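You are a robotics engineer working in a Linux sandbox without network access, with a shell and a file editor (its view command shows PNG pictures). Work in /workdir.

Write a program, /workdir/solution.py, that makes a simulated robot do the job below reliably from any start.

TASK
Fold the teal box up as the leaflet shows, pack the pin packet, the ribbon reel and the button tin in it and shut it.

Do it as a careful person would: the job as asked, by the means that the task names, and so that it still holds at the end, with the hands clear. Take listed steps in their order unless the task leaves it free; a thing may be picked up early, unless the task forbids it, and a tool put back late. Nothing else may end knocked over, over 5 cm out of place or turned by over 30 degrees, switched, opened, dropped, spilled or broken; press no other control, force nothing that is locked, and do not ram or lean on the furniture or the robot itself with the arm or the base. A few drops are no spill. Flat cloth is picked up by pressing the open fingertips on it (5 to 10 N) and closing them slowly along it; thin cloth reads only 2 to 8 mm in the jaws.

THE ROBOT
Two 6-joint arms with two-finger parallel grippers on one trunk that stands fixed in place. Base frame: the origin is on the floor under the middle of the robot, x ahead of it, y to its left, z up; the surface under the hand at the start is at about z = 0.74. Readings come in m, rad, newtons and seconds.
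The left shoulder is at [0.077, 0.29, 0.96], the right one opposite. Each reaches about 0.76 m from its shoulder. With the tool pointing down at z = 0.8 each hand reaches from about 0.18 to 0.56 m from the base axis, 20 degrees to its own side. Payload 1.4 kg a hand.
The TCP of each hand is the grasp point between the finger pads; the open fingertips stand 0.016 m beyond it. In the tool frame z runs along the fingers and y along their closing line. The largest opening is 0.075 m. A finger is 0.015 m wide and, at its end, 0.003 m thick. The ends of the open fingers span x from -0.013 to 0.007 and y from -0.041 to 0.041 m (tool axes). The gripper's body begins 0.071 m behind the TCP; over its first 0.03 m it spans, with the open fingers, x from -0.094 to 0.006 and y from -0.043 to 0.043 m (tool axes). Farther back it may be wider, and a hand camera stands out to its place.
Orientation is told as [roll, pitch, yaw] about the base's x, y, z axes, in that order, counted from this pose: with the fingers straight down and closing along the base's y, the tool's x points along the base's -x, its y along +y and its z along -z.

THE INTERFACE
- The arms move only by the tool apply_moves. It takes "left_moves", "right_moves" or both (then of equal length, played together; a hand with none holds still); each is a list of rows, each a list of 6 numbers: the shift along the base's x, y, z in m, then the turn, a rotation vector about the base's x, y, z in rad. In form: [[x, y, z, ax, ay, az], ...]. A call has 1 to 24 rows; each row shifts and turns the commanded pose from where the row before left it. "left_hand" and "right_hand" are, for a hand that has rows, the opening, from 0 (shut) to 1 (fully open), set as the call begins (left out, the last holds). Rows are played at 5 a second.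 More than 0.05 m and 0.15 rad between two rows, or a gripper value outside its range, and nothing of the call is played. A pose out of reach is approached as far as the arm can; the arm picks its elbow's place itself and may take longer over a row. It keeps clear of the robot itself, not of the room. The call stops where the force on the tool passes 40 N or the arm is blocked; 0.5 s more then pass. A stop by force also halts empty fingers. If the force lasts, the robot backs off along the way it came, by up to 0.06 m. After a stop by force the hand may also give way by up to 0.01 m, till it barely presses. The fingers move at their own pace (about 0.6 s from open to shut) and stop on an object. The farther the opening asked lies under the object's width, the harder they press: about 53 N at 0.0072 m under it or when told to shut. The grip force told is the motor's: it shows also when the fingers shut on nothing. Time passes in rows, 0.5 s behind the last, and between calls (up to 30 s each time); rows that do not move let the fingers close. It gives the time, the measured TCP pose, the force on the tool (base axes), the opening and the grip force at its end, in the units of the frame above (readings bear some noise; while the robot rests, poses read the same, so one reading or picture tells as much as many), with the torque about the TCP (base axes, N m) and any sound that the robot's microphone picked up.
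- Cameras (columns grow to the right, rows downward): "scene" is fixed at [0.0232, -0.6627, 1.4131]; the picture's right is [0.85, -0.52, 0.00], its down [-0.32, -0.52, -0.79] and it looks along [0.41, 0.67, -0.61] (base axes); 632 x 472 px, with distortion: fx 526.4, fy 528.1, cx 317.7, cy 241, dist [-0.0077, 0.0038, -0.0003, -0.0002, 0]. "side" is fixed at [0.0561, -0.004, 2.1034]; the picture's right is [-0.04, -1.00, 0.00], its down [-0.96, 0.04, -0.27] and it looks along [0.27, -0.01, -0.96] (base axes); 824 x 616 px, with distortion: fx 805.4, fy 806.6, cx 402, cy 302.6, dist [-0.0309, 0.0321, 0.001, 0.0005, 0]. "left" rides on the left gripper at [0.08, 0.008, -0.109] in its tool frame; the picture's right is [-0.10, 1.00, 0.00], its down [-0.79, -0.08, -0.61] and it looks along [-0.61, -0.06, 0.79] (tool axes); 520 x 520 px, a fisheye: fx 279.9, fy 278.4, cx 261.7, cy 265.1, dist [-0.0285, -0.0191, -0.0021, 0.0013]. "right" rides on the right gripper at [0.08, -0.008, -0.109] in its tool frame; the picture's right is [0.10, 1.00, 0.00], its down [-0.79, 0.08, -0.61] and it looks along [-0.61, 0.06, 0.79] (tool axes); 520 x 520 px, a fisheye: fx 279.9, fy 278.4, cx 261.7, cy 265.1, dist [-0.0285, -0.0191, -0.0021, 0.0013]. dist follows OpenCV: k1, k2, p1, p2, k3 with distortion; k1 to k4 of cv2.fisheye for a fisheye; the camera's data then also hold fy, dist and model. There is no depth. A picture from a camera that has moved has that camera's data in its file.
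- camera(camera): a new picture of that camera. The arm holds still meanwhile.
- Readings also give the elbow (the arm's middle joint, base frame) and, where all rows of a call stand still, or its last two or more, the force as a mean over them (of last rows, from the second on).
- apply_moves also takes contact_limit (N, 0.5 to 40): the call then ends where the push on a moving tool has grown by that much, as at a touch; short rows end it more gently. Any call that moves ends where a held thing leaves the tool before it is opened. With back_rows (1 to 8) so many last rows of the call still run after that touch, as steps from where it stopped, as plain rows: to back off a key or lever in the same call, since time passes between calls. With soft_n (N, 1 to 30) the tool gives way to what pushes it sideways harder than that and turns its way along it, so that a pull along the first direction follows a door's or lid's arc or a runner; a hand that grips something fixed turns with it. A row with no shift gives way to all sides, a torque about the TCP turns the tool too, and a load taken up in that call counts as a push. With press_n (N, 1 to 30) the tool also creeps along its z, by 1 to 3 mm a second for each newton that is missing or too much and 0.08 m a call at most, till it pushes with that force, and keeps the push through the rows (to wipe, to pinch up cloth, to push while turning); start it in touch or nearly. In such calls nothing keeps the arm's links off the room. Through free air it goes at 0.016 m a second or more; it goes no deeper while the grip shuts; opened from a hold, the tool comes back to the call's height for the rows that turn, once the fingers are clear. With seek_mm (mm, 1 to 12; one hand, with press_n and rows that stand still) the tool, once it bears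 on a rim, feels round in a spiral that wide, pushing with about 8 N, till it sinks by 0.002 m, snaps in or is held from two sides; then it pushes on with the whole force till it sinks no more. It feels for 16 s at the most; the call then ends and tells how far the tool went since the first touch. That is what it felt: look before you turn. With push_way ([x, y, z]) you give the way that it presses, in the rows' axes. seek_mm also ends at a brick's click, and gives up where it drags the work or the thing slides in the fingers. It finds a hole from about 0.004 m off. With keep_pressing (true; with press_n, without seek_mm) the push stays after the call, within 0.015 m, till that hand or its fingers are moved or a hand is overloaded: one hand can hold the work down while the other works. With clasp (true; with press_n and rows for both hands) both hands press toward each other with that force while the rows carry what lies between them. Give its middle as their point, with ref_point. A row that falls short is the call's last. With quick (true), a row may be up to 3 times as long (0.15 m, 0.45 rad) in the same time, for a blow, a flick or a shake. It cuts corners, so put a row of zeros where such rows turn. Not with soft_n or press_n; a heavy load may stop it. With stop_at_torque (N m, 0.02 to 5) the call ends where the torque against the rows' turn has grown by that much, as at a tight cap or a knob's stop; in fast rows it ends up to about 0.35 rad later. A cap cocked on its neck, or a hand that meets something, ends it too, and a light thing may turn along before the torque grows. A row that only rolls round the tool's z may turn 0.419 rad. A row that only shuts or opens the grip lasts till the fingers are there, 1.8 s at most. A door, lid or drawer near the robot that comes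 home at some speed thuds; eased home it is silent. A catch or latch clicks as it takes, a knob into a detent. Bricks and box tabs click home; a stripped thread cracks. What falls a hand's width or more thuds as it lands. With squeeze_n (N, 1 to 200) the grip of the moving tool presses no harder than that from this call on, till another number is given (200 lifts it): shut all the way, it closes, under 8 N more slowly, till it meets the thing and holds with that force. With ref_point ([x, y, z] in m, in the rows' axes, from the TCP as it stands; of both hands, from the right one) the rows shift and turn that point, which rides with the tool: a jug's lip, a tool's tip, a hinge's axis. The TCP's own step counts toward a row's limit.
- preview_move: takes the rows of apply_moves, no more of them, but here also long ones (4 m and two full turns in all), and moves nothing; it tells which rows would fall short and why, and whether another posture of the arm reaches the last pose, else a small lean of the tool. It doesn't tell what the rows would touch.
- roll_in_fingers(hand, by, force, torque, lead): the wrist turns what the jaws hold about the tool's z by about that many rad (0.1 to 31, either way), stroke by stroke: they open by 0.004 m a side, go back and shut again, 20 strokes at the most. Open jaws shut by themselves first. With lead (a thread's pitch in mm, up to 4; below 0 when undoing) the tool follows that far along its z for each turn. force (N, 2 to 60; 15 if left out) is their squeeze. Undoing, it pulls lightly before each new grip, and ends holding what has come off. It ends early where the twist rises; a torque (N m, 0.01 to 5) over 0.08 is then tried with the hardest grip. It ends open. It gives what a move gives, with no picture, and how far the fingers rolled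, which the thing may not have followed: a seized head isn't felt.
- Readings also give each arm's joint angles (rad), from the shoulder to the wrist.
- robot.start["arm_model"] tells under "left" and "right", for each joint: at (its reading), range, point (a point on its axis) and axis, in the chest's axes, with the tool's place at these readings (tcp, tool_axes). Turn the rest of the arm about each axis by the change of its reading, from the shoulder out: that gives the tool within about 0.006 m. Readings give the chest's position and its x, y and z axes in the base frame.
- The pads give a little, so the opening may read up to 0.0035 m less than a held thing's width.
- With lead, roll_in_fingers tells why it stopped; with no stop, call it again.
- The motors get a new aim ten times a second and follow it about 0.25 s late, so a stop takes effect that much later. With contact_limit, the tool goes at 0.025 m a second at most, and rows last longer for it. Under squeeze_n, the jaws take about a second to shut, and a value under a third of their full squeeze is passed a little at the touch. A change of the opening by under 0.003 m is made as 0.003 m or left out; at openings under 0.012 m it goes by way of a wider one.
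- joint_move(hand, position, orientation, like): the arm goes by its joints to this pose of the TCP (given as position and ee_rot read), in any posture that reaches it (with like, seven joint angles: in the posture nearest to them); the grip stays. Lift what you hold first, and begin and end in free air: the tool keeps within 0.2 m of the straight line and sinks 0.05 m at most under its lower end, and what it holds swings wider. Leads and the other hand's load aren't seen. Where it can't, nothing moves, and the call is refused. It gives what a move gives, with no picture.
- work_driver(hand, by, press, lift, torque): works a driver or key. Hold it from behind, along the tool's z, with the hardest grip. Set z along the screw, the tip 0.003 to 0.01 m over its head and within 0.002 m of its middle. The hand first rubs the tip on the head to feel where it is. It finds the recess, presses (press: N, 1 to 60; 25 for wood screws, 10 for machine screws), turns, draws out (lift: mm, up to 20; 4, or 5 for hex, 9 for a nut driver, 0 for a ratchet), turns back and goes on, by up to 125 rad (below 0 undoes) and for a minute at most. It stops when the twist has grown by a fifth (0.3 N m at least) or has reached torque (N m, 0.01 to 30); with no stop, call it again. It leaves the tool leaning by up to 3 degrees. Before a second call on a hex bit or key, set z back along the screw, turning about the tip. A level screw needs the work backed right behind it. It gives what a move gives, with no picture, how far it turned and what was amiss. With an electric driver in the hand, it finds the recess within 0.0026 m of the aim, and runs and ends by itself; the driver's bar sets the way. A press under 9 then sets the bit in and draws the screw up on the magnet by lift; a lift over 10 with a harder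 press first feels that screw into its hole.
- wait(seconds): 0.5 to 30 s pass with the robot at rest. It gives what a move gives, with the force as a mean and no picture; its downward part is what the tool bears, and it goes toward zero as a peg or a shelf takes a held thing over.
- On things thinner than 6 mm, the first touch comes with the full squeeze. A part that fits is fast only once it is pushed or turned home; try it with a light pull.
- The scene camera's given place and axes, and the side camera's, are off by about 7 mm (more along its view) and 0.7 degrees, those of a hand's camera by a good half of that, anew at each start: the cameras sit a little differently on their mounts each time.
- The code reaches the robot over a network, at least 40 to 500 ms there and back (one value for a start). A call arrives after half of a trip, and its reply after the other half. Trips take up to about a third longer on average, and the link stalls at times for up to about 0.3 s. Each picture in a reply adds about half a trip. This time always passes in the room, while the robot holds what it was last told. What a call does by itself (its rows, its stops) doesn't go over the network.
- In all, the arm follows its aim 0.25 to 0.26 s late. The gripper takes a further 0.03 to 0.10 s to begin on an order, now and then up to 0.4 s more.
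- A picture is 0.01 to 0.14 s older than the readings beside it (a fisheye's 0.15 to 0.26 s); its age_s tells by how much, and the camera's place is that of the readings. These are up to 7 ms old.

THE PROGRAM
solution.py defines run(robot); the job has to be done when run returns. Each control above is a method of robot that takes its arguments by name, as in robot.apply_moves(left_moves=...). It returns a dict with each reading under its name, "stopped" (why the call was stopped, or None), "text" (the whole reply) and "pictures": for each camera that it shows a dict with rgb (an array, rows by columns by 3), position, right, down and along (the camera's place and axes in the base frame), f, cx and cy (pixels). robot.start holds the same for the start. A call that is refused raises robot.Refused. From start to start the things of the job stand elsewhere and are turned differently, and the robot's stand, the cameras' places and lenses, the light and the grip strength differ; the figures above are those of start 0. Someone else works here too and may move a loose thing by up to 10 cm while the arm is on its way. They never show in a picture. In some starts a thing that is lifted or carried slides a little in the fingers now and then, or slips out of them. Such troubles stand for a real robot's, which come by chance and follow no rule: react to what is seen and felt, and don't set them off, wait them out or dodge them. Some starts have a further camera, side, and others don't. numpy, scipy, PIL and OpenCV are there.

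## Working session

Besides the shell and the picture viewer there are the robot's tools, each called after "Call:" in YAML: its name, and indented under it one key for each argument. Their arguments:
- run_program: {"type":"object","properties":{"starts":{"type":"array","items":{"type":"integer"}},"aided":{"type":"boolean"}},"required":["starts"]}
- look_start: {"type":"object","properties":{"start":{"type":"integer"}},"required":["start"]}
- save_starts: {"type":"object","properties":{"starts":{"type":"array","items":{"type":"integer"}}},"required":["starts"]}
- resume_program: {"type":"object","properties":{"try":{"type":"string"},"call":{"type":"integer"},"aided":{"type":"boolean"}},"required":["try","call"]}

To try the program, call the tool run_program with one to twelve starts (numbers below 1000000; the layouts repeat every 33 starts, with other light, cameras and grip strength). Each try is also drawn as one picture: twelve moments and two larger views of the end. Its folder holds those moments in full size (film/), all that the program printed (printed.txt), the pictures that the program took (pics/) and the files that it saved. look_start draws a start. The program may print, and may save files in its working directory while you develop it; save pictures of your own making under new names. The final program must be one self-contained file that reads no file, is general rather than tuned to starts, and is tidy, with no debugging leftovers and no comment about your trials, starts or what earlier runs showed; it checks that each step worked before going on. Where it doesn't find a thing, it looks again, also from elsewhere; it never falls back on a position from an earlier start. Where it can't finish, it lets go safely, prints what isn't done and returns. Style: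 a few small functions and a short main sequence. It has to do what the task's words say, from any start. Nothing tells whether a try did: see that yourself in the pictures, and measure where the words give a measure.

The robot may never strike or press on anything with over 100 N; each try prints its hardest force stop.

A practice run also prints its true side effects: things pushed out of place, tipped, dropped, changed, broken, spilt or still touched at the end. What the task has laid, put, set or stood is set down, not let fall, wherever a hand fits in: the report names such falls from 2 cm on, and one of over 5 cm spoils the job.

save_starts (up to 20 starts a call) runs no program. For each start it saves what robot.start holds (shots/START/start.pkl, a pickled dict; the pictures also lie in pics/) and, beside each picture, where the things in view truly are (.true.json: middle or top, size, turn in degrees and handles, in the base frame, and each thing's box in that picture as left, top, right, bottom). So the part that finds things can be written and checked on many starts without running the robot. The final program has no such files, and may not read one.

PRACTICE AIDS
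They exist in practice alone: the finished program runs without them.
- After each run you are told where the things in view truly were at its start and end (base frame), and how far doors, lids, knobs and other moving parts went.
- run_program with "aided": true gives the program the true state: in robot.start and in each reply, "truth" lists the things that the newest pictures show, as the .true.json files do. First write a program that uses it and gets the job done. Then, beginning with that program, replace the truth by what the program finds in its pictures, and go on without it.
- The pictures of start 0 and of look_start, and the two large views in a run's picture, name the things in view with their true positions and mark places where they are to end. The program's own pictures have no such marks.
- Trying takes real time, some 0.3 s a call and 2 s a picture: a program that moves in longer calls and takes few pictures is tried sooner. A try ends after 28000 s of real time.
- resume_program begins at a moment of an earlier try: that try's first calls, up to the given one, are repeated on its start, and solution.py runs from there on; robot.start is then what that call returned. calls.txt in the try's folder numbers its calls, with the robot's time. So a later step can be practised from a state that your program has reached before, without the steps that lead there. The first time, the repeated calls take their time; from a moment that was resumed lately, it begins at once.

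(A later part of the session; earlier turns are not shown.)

View /workdir/view/o.png

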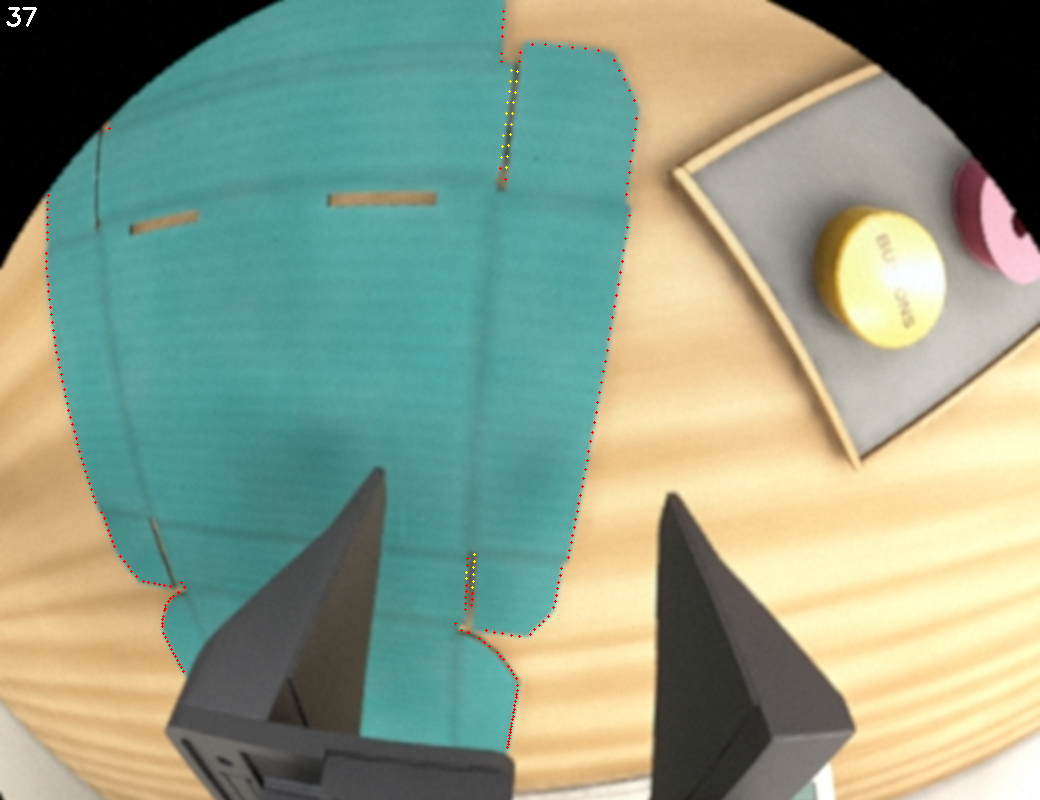

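```bash
cd /workdir; ls; wc -l src/*.py; cat src/a_base.py src/b_arm.py
```

```text
dev
old
pics
runs
shots
solution.py
src
start0
view
   92 src/a_base.py
  235 src/b_arm.py
   78 src/c_cam.py
   89 src/d_box.py
  168 src/e_see.py
   60 src/f_goods.py
  159 src/g_job.py
  331 src/h_fold.py
 1212 total
import cv2
import numpy as np
from scipy.linalg import block_diag
from scipy.ndimage import map_coordinates
from scipy.optimize import least_squares
from scipy.spatial.transform import Rotation

# Lengths are in mm, hinge angles in degrees, joint angles in rad, poses are 4 x 4 matrices.
HANDS = ("left", "right")
TABLE, TABLE_FAR = 740.0, 780.0
X, Y, Z = np.eye(3)
DOWN = np.diag([-1.0, 1.0, -1.0])


class Trouble(Exception):
    """A step that could not be done."""


# ---------------------------------------------------------------- geometry

def turn(vector):
    return cv2.Rodrigues(np.asarray(vector, float))[0]


def turn_of(rotation):
    return Rotation.from_matrix(rotation).as_rotvec()


def spin(axis, degrees):
    return turn(np.asarray(axis, float) * np.radians(degrees))


def pose(position=(0, 0, 0), rotation=np.eye(3)):
    out = np.eye(4)
    out[:3, :3], out[:3, 3] = rotation, position
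    return out


def about(point, rotation):
    return pose(point - rotation @ point, rotation)


def inverse(frame):
    return pose(-frame[:3, :3].T @ frame[:3, 3], frame[:3, :3].T)


def carry(frame, points):
    return np.asarray(points, float) @ frame[:3, :3].T + frame[:3, 3]


def unit(vector):
    return np.asarray(vector, float) / np.maximum(np.linalg.norm(vector, axis=-1, keepdims=True), 1e-9)


def between(a, b, share):
    return pose(a[:3, 3] + share * (b[:3, 3] - a[:3, 3]),
                turn(share * turn_of(b[:3, :3] @ a[:3, :3].T)) @ a[:3, :3])


def step_between(a, b):
    return np.r_[b[:3, 3] - a[:3, 3], turn_of(b[:3, :3] @ a[:3, :3].T)]


def nudged(frame, step):
    return pose(frame[:3, 3] + step[:3], turn(step[3:]) @ frame[:3, :3])



def distance(a, b):
    """How far apart two poses are, in mm; a turn counts as it moves a point 150 mm out."""
    step = step_between(a, b)
    return max(np.linalg.norm(step[:3]), 150 * np.linalg.norm(step[3:]))


def raised(tool, height):
    return pose(height * Z) @ tool


def drawn_back(tool, length):
    return tool @ pose(-length * Z)


def sin(degrees):
    return np.sin(np.radians(degrees))


def cos(degrees):
    return np.cos(np.radians(degrees))


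def heading(vector):
    return np.degrees(np.arctan2(vector[1], vector[0]))

# ---------------------------------------------------------------- arms

LIMITS = np.array([[-2.5, -1.536, 0.035, -1.536, -1.536, -2.059], [2.5, 2.059, 3.054, 1.536, 1.536, 2.059]])
AXES = np.array([Z, Y, Y, Y, X, Z])
LINKS = np.array([(20, 0, 0), (0, 0, 264), (-60, 0, 245), (0, 0, 74), (0, 0, 0), (44, 0, 166.3)])
STIFFNESS = 1000 * np.array([80.0, 80, 80, 10, 10, 10])   # N mm / rad
FRICTION = np.array([7.0, 21, 16, 15, 16, 15]) / 1000     # rad that a joint trails its command
OPEN = 75.0
TIP = np.array([0, 0, 16.0])
# Balls (x, y, z, radius) round a hand, in its tool frame.
HAND_BALLS = np.array([(x, y, -78, 27) for x in (-18, -70) for y in (-38, 0, 38)] + [
    (-44, 0, -125, 40), (-44, 0, -170, 42), (35, 0, -118, 22), (80, 0, -118, 28), (-24, 0, -40, 30), (-8, 0, -12, 15)])


def pushing(tool, force, at=TIP, torque=(0, 0, 0)):
    """A stop of a route where the tool's point at pushes with a force."""
    return tool, np.r_[force, np.cross(tool[:3, :3] @ at, force) + torque]


def split(stop):
    return stop if isinstance(stop, tuple) else (stop, np.zeros(6))


def clearance(these, those):
    return (np.linalg.norm(these[:, None, :3] - those[:, :3], axis=-1) - these[:, 3:] - those[:, 3]).min()


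def hand_at(point, along, closing, at=TIP):
    """The tool pose that has its point at there, with the fingers along one way and closing along another."""
    z = unit(along)
    y = unit(closing - z * (z @ closing))
    rotation = np.c_[np.cross(y, z), y, z]
    return pose(point - rotation @ at, rotation)


class Arm:
    """Kinematics of one arm, with what is known of its friction and of its reading's error."""

    def __init__(self, name, start):
        self.name = name
        self.base = 1000 * np.array(start["chest position"]) + (60, 300 if name == "left" else -300, 0)
        self.error, self.mount = np.zeros(6), None
        self.read(start)
        self.begin_at(self.joints)

    def begin_at(self, joints):
        self.aim, self.sent, self.command = joints.copy(), joints.copy(), self.forward(joints)
        self.way, self.load, self.trail = np.zeros(6), np.zeros(6), np.array([FRICTION, -FRICTION])
        self.adrift = False

    def read(self, reply):
        rotation = Rotation.from_euler("xyz", reply[self.name + "_ee_rot"]).as_matrix() @ DOWN
        self.joints = self.solve(pose(1000 * np.array(reply[self.name + "_position"]), rotation))[0]
        self.gap = 1000 * reply[self.name + "_finger_gap"]
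        self.force = np.array(reply[self.name + "_wrist_force"])

    def chain(self, joints):
        """The point and the axis of each joint, and the tool's pose."""
        points, axes, rotation = [self.base], [], np.eye(3)
        for axis, link, angle in zip(AXES, LINKS, joints):
            axes.append(rotation @ axis)
            rotation = rotation @ turn(axis * angle)
            points.append(points[-1] + rotation @ link)
        return np.array(points[:-1]), np.array(axes), pose(points[-1], rotation)

    def forward(self, joints):
        return self.chain(joints)[2]

    def solve(self, tool):
        """Joint angles for a tool pose, and how far (rad) they keep from their limits."""
        x, y, z = carry(tool, -LINKS[5]) - self.base
        swivel = np.arctan2(y, x)
        wrist = turn(-swivel * Z) @ tool[:3, :3]
        pitch = np.arctan2(wrist[0, 2], wrist[2, 2]) % (2 * np.pi)
        out, up = np.hypot(x, y) - LINKS[0, 0] - LINKS[3, 2] * np.sin(pitch), z - LINKS[3, 2] * np.cos(pitch)
        upper, fore = np.linalg.norm(LINKS[1:3], axis=1)
        stretch = (out ** 2 + up ** 2 - upper ** 2 - fore ** 2) / (2 * upper * fore)
        bend = np.arccos(np.clip(stretch, -1, 1))
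        shoulder = np.arctan2(out, up) - np.arctan2(fore * np.sin(bend), upper + fore * np.cos(bend))
        elbow = bend - np.arctan2(LINKS[2, 0], LINKS[2, 2])
        joints = np.array([swivel, shoulder, elbow, pitch - shoulder - elbow,
                           -np.arcsin(np.clip(wrist[1, 2], -1, 1)), np.arctan2(wrist[1, 0], wrist[1, 1])])
        return joints, min((joints - LIMITS[0]).min(), (LIMITS[1] - joints).min(), 2 * (0.98 - stretch))

    def balls(self, joints):
        points, _, tool = self.chain(joints)
        return np.r_[np.c_[carry(tool, HAND_BALLS[:, :3]), HAND_BALLS[:, 3]],
                     np.c_[np.linspace(points[2], points[3], 6), [42] * 6]]

    def room(self, stops, obstacles):
        """How far (rad, or their like) a route keeps from the joints' ends, the robot's stand and some balls."""
        least = np.inf
        for stop in stops:
            joints, room = self.solve(split(stop)[0])
            balls = self.balls(joints)
            x, y, z = (balls[:, :3] - self.base).T
            stand = np.linalg.norm(np.maximum([x - 115, np.abs(balls[:, 1]) - 435, z + 48], 0), axis=0)
            column = np.hypot(np.hypot(x, y), np.maximum(z - 80, 0)) - 65
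            least = min(least, room, ((np.minimum(stand, column) - balls[:, 3]).min() - 8) / 150,
                        clearance(balls, obstacles) / 150)
        return least

    def where(self):
        return self.forward(self.joints + self.error)

    def goal(self):
        return self.forward(self.aim + self.error)

    def row(self, target, load):
        """The row that brings the tool to a true pose, where it exerts load (force, torque about the TCP)."""
        true = self.solve(target)[0]
        aim = true - self.error
        self.way = np.clip(self.way + (aim - self.aim) / 0.001, -1, 1)
        self.aim, self.load = aim, load
        points, axes, _ = self.chain(true)
        torque = np.cross(axes, target[:3, 3] - points) @ load[:3] + axes @ load[3:]
        lead = np.where(self.way > 0, self.trail[0], self.trail[1]) * np.abs(self.way)
        bend = torque / STIFFNESS
        bend /= max(1, np.linalg.norm(bend @ axes) / 0.29, np.linalg.norm(bend @ np.cross(axes, target[:3, 3] - points)) / 112)
        self.sent = np.clip(aim + lead + bend, LIMITS[0] + 0.01, LIMITS[1] - 0.01)
        command = self.forward(self.sent)
        step, self.command = step_between(self.command, command), command
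        return step * [0.001, 0.001, 0.001, 1, 1, 1]

    def learn_friction(self, before):
        moved = self.joints - before
        for side, ran in enumerate([(moved > 0.004) & (self.way > 0.99), (moved < -0.004) & (self.way < -0.99)]):
            change = np.clip(self.sent - self.joints - self.trail[side], -0.008, 0.008)
            self.trail[side] += 0.4 * change * ran

    def line(self, stops, speed=15.0):
        """Rows along straight lines through stops, each a pose or a (pose, load); speed is in mm a row."""
        here, load, path = self.goal(), self.load, []
        for stop in stops:
            target, push = split(stop)
            count = 1 + int(max(distance(here, target), 3 * np.linalg.norm((push - load)[:3])) / speed)
            path += [(between(here, target, k / count), load + (push - load) * k / count)
                     for k in range(1, count + 1)]
            here, load = target, push
        return path

    def swing(self, target):
        """Rows through free air that turn each joint evenly, and never sink under the lower end."""
        first, last = self.aim + self.error, self.solve(target)[0]
        floor = min(self.goal()[2, 3], target[2, 3])
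        count = 2 + int(max(np.abs(last - first).max() / 0.13, np.linalg.norm((target - self.goal())[:3, 3]) / 40))
        tools = [self.forward(joints) for joints in np.linspace(first, last, count)[1:]]
        highs = [raised(tool, max(0, floor - tool[2, 3])) for tool in tools]
        return [split(high if self.solve(high)[1] > 0 else tool) for tool, high in zip(tools, highs)]


class Rig:
    """Both arms and their cameras."""

    def __init__(self, robot):
        self.robot, self.reply = robot, robot.start
        self.arms = {name: Arm(name, robot.start) for name in HANDS}

    def take_in(self, reply):
        self.reply = reply
        for arm in self.arms.values():
            arm.read(reply)

    def play(self, hand, path, gap=None, rest=0, free=False, **options):
        """Run a list of (pose, load), one a row; free tells that the hand touches nothing on the way."""
        arm, rows = self.arms[hand], []
        if min(arm.solve(tool)[1] for tool, _ in path) < -0.03:
            raise Trouble(f"a pose is out of the {hand} hand's reach")
        for tool, load in path:
            step = arm.row(tool, load)
            parts = 1 + int(max(np.linalg.norm(step[:3]) / 0.048, np.linalg.norm(step[3:]) / 0.145))
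            rows += [(step / parts).tolist()] * parts
        rows += [[0.0] * 6] * rest
        if gap is not None:
            options[hand + "_hand"] = float(np.clip(gap / OPEN, 0, 1))
        before = arm.joints
        for first in range(0, len(rows), 24):
            self.take_in(self.robot.apply_moves(**{hand + "_moves": rows[first:first + 24]}, **options))
            if self.reply["stopped"] or "out of reach" in self.reply["text"]:
                arm.begin_at(arm.joints)
                arm.adrift = True
                raise Trouble("a move was cut short: " + str(self.reply["stopped"] or "out of reach"))
        if free:
            arm.learn_friction(before)

    def move(self, hand, *stops, speed=15.0, **options):
        self.play(hand, self.arms[hand].line(stops, speed), **options)

    def grip(self, hand, gap, squeeze=200, rest=0):
        """Work the fingers where the hand is, and tell how far they stay apart."""
        arm = self.arms[hand]
        self.play(hand, [(arm.goal(), arm.load)], gap, rest, squeeze_n=squeeze)
        return arm.gap

    def wait(self, seconds):
        self.take_in(self.robot.wait(seconds=seconds))

    def travel(self, hand, target, over=65, **options):
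        """Go through free air to a pose, with the fingertips at least so high over the table on the way."""
        arm = self.arms[hand]
        start, end = (raised(tool, max(0, TABLE + over - carry(tool, TIP)[2])) for tool in (arm.goal(), target))
        if distance(arm.goal(), target) > 35:
            if distance(arm.goal(), start) > 8:
                self.move(hand, start, speed=25)
            self.play(hand, arm.swing(end), rest=1, free=True, **options)
        if distance(arm.goal(), target) > 0.1:
            self.move(hand, target, rest=1, free=True, **options)
        self.settle(hand)

    def settle(self, hand, within=2.0):
        """Creep in free air till the readings agree with the goal."""
        arm = self.arms[hand]
        target = arm.goal()
        if arm.adrift:
            self.realign(hand)
        for _ in range(3):
            if distance(arm.where(), target) < within:
                return
            short, arm.aim = arm.sent - arm.joints, arm.joints.copy()
            for side, stuck in enumerate([short > arm.trail[0], short < arm.trail[1]]):
                arm.trail[side] += np.clip(short - arm.trail[side], -0.008, 0.008) * stuck
            self.move(hand, target, speed=6, rest=1, free=True)

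    def realign(self, hand):
        """After a stop the robot's command is not known exactly: set it anew."""
        arm = self.arms[hand]
        tool = arm.forward(arm.aim)
        angles = Rotation.from_matrix(tool[:3, :3] @ DOWN).as_euler("xyz")
        try:
            reply = self.robot.joint_move(hand=hand, position=(tool[:3, 3] / 1000).tolist(), orientation=angles.tolist())
        except self.robot.Refused:
            return
        self.take_in(reply)
        arm.begin_at(arm.aim)
```

```bash
cd /workdir; cat src/g_job.py src/d_box.py
```

```text
# ---------------------------------------------------------------- keeping track

BIAS = np.array([0.012, 0.012, 0.012, 0.05, 0.05, 0.05])         # rad that a joint's reading may be off throughout
PLAY = np.array([0.003, 0.005, 0.005, 0.012, 0.012, 0.012])      # and what a posture may add to that
LOOKOUTS = {"left": [(300, 220, 15, 0), (340, 90, 22, 35), (260, 330, 10, -35), (400, 180, 35, 0)],
            "right": [(290, -200, 15, 0), (330, -360, 15, 50), (300, -60, 15, -35), (400, -260, 35, 0)]}
PARKS = {"left": pose([250, 260, 960], DOWN), "right": pose([250, -420, 960], DOWN)}


def leaning(point, toward, lean, at=TIP, twist=0.0):
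    """A hand that leans toward a side with its camera under it, and is then twisted about the vertical."""
    toward = unit(toward * (X + Y))
    tool = hand_at(point, -sin(lean) * toward - cos(lean) * Z, np.cross(toward, Z), at)
    return about(np.asarray(point, float), spin(Z, twist)) @ tool


class Job(Rig):
    """The rig with what it has seen: the box, the goods and the errors of its own readings."""

    def __init__(self, robot):
        super().__init__(robot)
        self.box, self.guesses, self.goods = Box((420, -150, -90)), [], {}
        self.bias, self.doubt = np.zeros(12), np.diag(np.r_[BIAS, BIAS, 30, 30, 10] ** 2)
        self.seen_from, self.picture, self.mount_miss = None, None, dict.fromkeys(HANDS, np.inf)

    def take_in(self, reply):
        super().take_in(reply)
        self.seen_from = None

    def shoot(self, hand):
        """Take a picture; while the fingers are open it also tells how the camera is mounted."""
        arm, self.picture = self.arms[hand], View(self.robot.camera(camera=hand)["pictures"][hand])
        if self.mount_miss[hand] > 0.3 and arm.gap > OPEN - 1:
            mount, miss = find_mount(self.picture, hand)
            if miss < self.mount_miss[hand]:
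                arm.mount, self.mount_miss[hand] = mount, miss
        return self.picture

    def look(self, hand, reach=120, turns=40):
        """Look at the box with a hand's camera and tell whether it was made out."""
        arm, view = self.arms[hand], self.shoot(hand)
        own = np.arange(6) + 6 * HANDS.index(hand)
        bias, spread = self.bias[own], np.sqrt(np.diag(self.doubt)[own] + PLAY ** 2)

        def camera_at(error):
            return arm.forward(arm.joints + error) @ arm.mount

        score, *sight = see_box(self.box, view, camera_at, bias, spread, self.guesses)
        if score < 0.75:
            box = search_box(self.box, view, camera_at(bias), reach, np.arange(-turns, turns + 1, 4))
            box = search_box(box, view, camera_at(bias), 30, np.arange(-6, 7, 2))
            better, *other = see_box(box, view, camera_at, bias, spread, self.guesses)
            if better > max(score + 0.1, 0.55):
                score, sight, self.box = better, other, box
        self.score = score
        if score < 0.5:
            return False
        arm.error = self.absorb(own, *sight)
        self.guesses, self.seen_from = [], hand
        return True

    def absorb(self, own, angles, angle_spreads, stiffness, pull):
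        """Weigh a sight against what was known, for a box that lay still, shifted a little or was moved."""
        mean = np.r_[self.bias, self.box.place, np.zeros(6), angles]
        unit_rows = np.eye(len(mean))
        to_state = np.r_[unit_rows[own] + unit_rows[15:21], unit_rows[12:15], unit_rows[21:]]
        stiffness, pull = to_state.T @ stiffness @ to_state, to_state.T @ (pull - stiffness @ to_state @ mean)
        trials = []
        for shift in (1, 7, 40):
            prior = block_diag(self.doubt + np.diag(np.r_[[0] * 12, shift, shift, shift / 2.5] ** 2),
                               np.diag(np.r_[PLAY, angle_spreads] ** 2))
            gain = unit_rows + stiffness @ prior
            doubt = prior @ np.linalg.inv(gain)
            trials.append((pull @ doubt @ pull - np.linalg.slogdet(gain)[1], doubt))
        doubt = max(trials, key=lambda trial: trial[0])[1]
        mean = mean + doubt @ pull
        self.bias, self.doubt, self.box = mean[:12], doubt[:15, :15], box_of(to_state @ mean)
        self.box.place[2] = (self.box.place[2] + 290) % 360 - 290
        return (to_state @ mean)[:6]

    def lookout(self, hand, index):
        x, y, lean, twist = LOOKOUTS[hand][index]
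        point = np.array([x, y, TABLE + 240])
        self.travel(hand, leaning(point, self.arms[hand].base - point, lean, twist=twist), gap=OPEN, squeeze_n=200)

    def find_box(self, hand):
        """Look for the box from high up, from one place after another."""
        for index in range(len(LOOKOUTS[hand])):
            self.lookout(hand, index)
            if self.look(hand, reach=240, turns=180):
                return
        raise Trouble("the box is not to be seen")

    def see(self, hand):
        if not self.look(hand):
            self.find_box(hand)

    def hover(self, hand, target, **options):
        """Go to a pose over the box and look; if the box is not where it was, the step has to be planned anew."""
        before = self.box.frame()
        if self.seen_from != hand or distance(self.arms[hand].goal(), target) > 30:
            self.travel(hand, target, **options)
            self.see(hand)
        if distance(before, self.box.frame()) > 25 or distance(self.arms[hand].goal(), target) > 45:
            raise Trouble("the box has moved")

    def room(self, hand, stops):
        other = self.arms[HANDS[hand == "left"]]
        return self.arms[hand].room(stops, other.balls(other.joints + other.error) + [0, 0, 0, 12])

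    def choose(self, hand, options, route):
        """The first of some options whose route has ample room, else the one with the most."""
        arm = self.arms[hand]

        def merit(index):
            stops = route(*options[index])
            twist = abs(arm.solve(split(stops[0])[0])[0][5] - arm.joints[5])
            return min(self.room(hand, stops), 0.2) - 0.1 * index / len(options) - 0.02 * twist

        best = options[max(range(len(options)), key=merit)]
        if self.room(hand, route(*best)) < -0.02:
            raise Trouble(f"the {hand} hand has no room for a step")
        return best

    def let_go(self, hand):
        """Stop pushing, open the fingers and draw the hand back and up."""
        arm = self.arms[hand]
        here = arm.where()
        for stops in ([here], [drawn_back(here, 25)], [raised(drawn_back(here, 25), 45)]):
            try:
                self.move(hand, *stops, gap=OPEN, squeeze_n=200, speed=25)
            except Trouble:
                continue

    def park(self, hand):
        if distance(self.arms[hand].goal(), PARKS[hand]) > 30:
            if self.arms[hand].goal()[2, 3] < TABLE + 90:
                self.let_go(hand)
            self.travel(hand, PARKS[hand], gap=OPEN)

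    def repeat(self, step, done, tries, hand="right"):
        """Do a step till it is seen to be done, and tell whether it is."""
        for _ in range(tries):
            if done():
                return True
            try:
                step()
            except Trouble as trouble:
                self.note(trouble)
                if self.seen_from != hand:
                    self.let_go(hand)
            if self.seen_from != hand:
                self.see(hand)
        return done()

    def note(self, trouble):
        print("trying again:", trouble)

# ---------------------------------------------------------------- the box

# The box's frame: the origin is under the middle of its bottom, y runs toward the lid, z up.
CARD = 2.7
MIDDLE = np.array([0, 65.0, 0])


def both_ways(half):
    return half + [(-x, y) for x, y in reversed(half)]


def blank_panels():
    """For each panel of the flat blank: its parent, a point of its crease, the way away from it, its outline."""
    panels = {
        "bottom": (None, (0, 0), (0, 1), both_ways([(81.5, -76.6), (81.5, 76.6)])),
        "front": ("bottom", (0, -76.6), (0, -1), both_ways([(82.6, -119.7), (82.6, -76.6)])),
        "rim": ("front", (0, -119.7), (0, -1), both_ways([(78.6, -126.4), (78.8, -119.7)])),
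        "inner": ("rim", (0, -126.4), (0, -1), both_ways([(27, -166.3), (29, -169), (61, -169), (63, -166.3),
                                                          (75.7, -166.3), (78.6, -126.4)])),
        "back": ("bottom", (0, 76.6), (0, 1), both_ways([(81.5, 76.6), (81.5, 119.7)])),
        "lid": ("back", (0, 119.7), (0, 1), both_ways([(77.1, 119.7), (77.1, 262.7)])),
        "flap": ("lid", (0, 262.7), (0, 1), both_ways([(72.7, 262.7), (60.5, 298.5)])),
    }
    for side, s in (("left", -1), ("right", 1)):
        for name, parent, (x, y), (dx, dy), outline in [
            ("side", "bottom", (81.5, 0), (1, 0), [(81.5, -73.2), (124.6, -73.2), (124.6, 73.2), (81.5, 73.2)]),
            ("front ear", side + " side", (103.5, -73.2), (0, -1),
             [(84.7, -73.2), (84.7, -127.3), (112, -127.3), (122.6, -107), (122.6, -73.2)]),
            ("back ear", side + " side", (103.5, 73.2), (0, 1),
             [(84.7, 73.2), (122.6, 73.2), (122.6, 104), (112.5, 124.5), (84.7, 124.5)]),
            ("wing", "lid", (77.1, 191.2), (1, 0),
             [(77.1, 126), (86.5, 130), (97, 140), (104, 150), (112, 166.5), (112, 244), (77.1, 257.5)]),
        ]:
            panels[f"{side} {name}"] = (parent, (s * x, y), (s * dx, dy), [(s * u, v) for u, v in outline[::s]])
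    return panels


PANELS = blank_panels()
HINGES = list(PANELS)[1:]


def crease(name):
    """A panel's own frame in the flat blank: x along its crease, y away from it, z to its inner face."""
    _, point, away, _ = PANELS[name]
    away = np.r_[away, 0.0]
    return pose(np.r_[point, CARD / 2], np.c_[np.cross(away, Z), away, Z])


CREASES = {name: crease(name) for name in PANELS}
JOINTS = {name: inverse(CREASES[PANELS[name][0]]) @ CREASES[name] for name in HINGES}
OUTLINES = {name: carry(inverse(CREASES[name]), np.c_[panel[3], [CARD / 2] * len(panel[3])])[:, :2]
            for name, panel in PANELS.items()}


class Box:
    """Where the box is believed to be, and how far each crease is folded."""

    def __init__(self, place, angles=None):
        self.place = np.array(place, float)
        self.angles = dict(angles or dict.fromkeys(HINGES, 0.0))

    def frame(self):
        return pose([self.place[0], self.place[1], TABLE], spin(Z, self.place[2]))

    def bent(self, angles):
        return Box(self.place, {**self.angles, **angles})

    def moved(self, place):
        return Box(place, self.angles)

    def panels(self):
        frames = {"bottom": self.frame() @ CREASES["bottom"]}
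        for name in HINGES:
            frames[name] = frames[PANELS[name][0]] @ JOINTS[name] @ pose(rotation=spin(X, self.angles[name]))
        return frames

    def hinge(self, name):
        """The frame that a panel has when its own crease is flat."""
        return self.bent({name: 0.0}).panels()[name]


def centred(box, middle, yaw):
    """The box turned to yaw, with the middle of its blank at a point."""
    return box.moved(np.r_[(middle[:2] - (spin(Z, yaw) @ MIDDLE)[:2]), yaw])


def lineage(name):
    return [name] + lineage(PANELS[name][0]) if name else []
```

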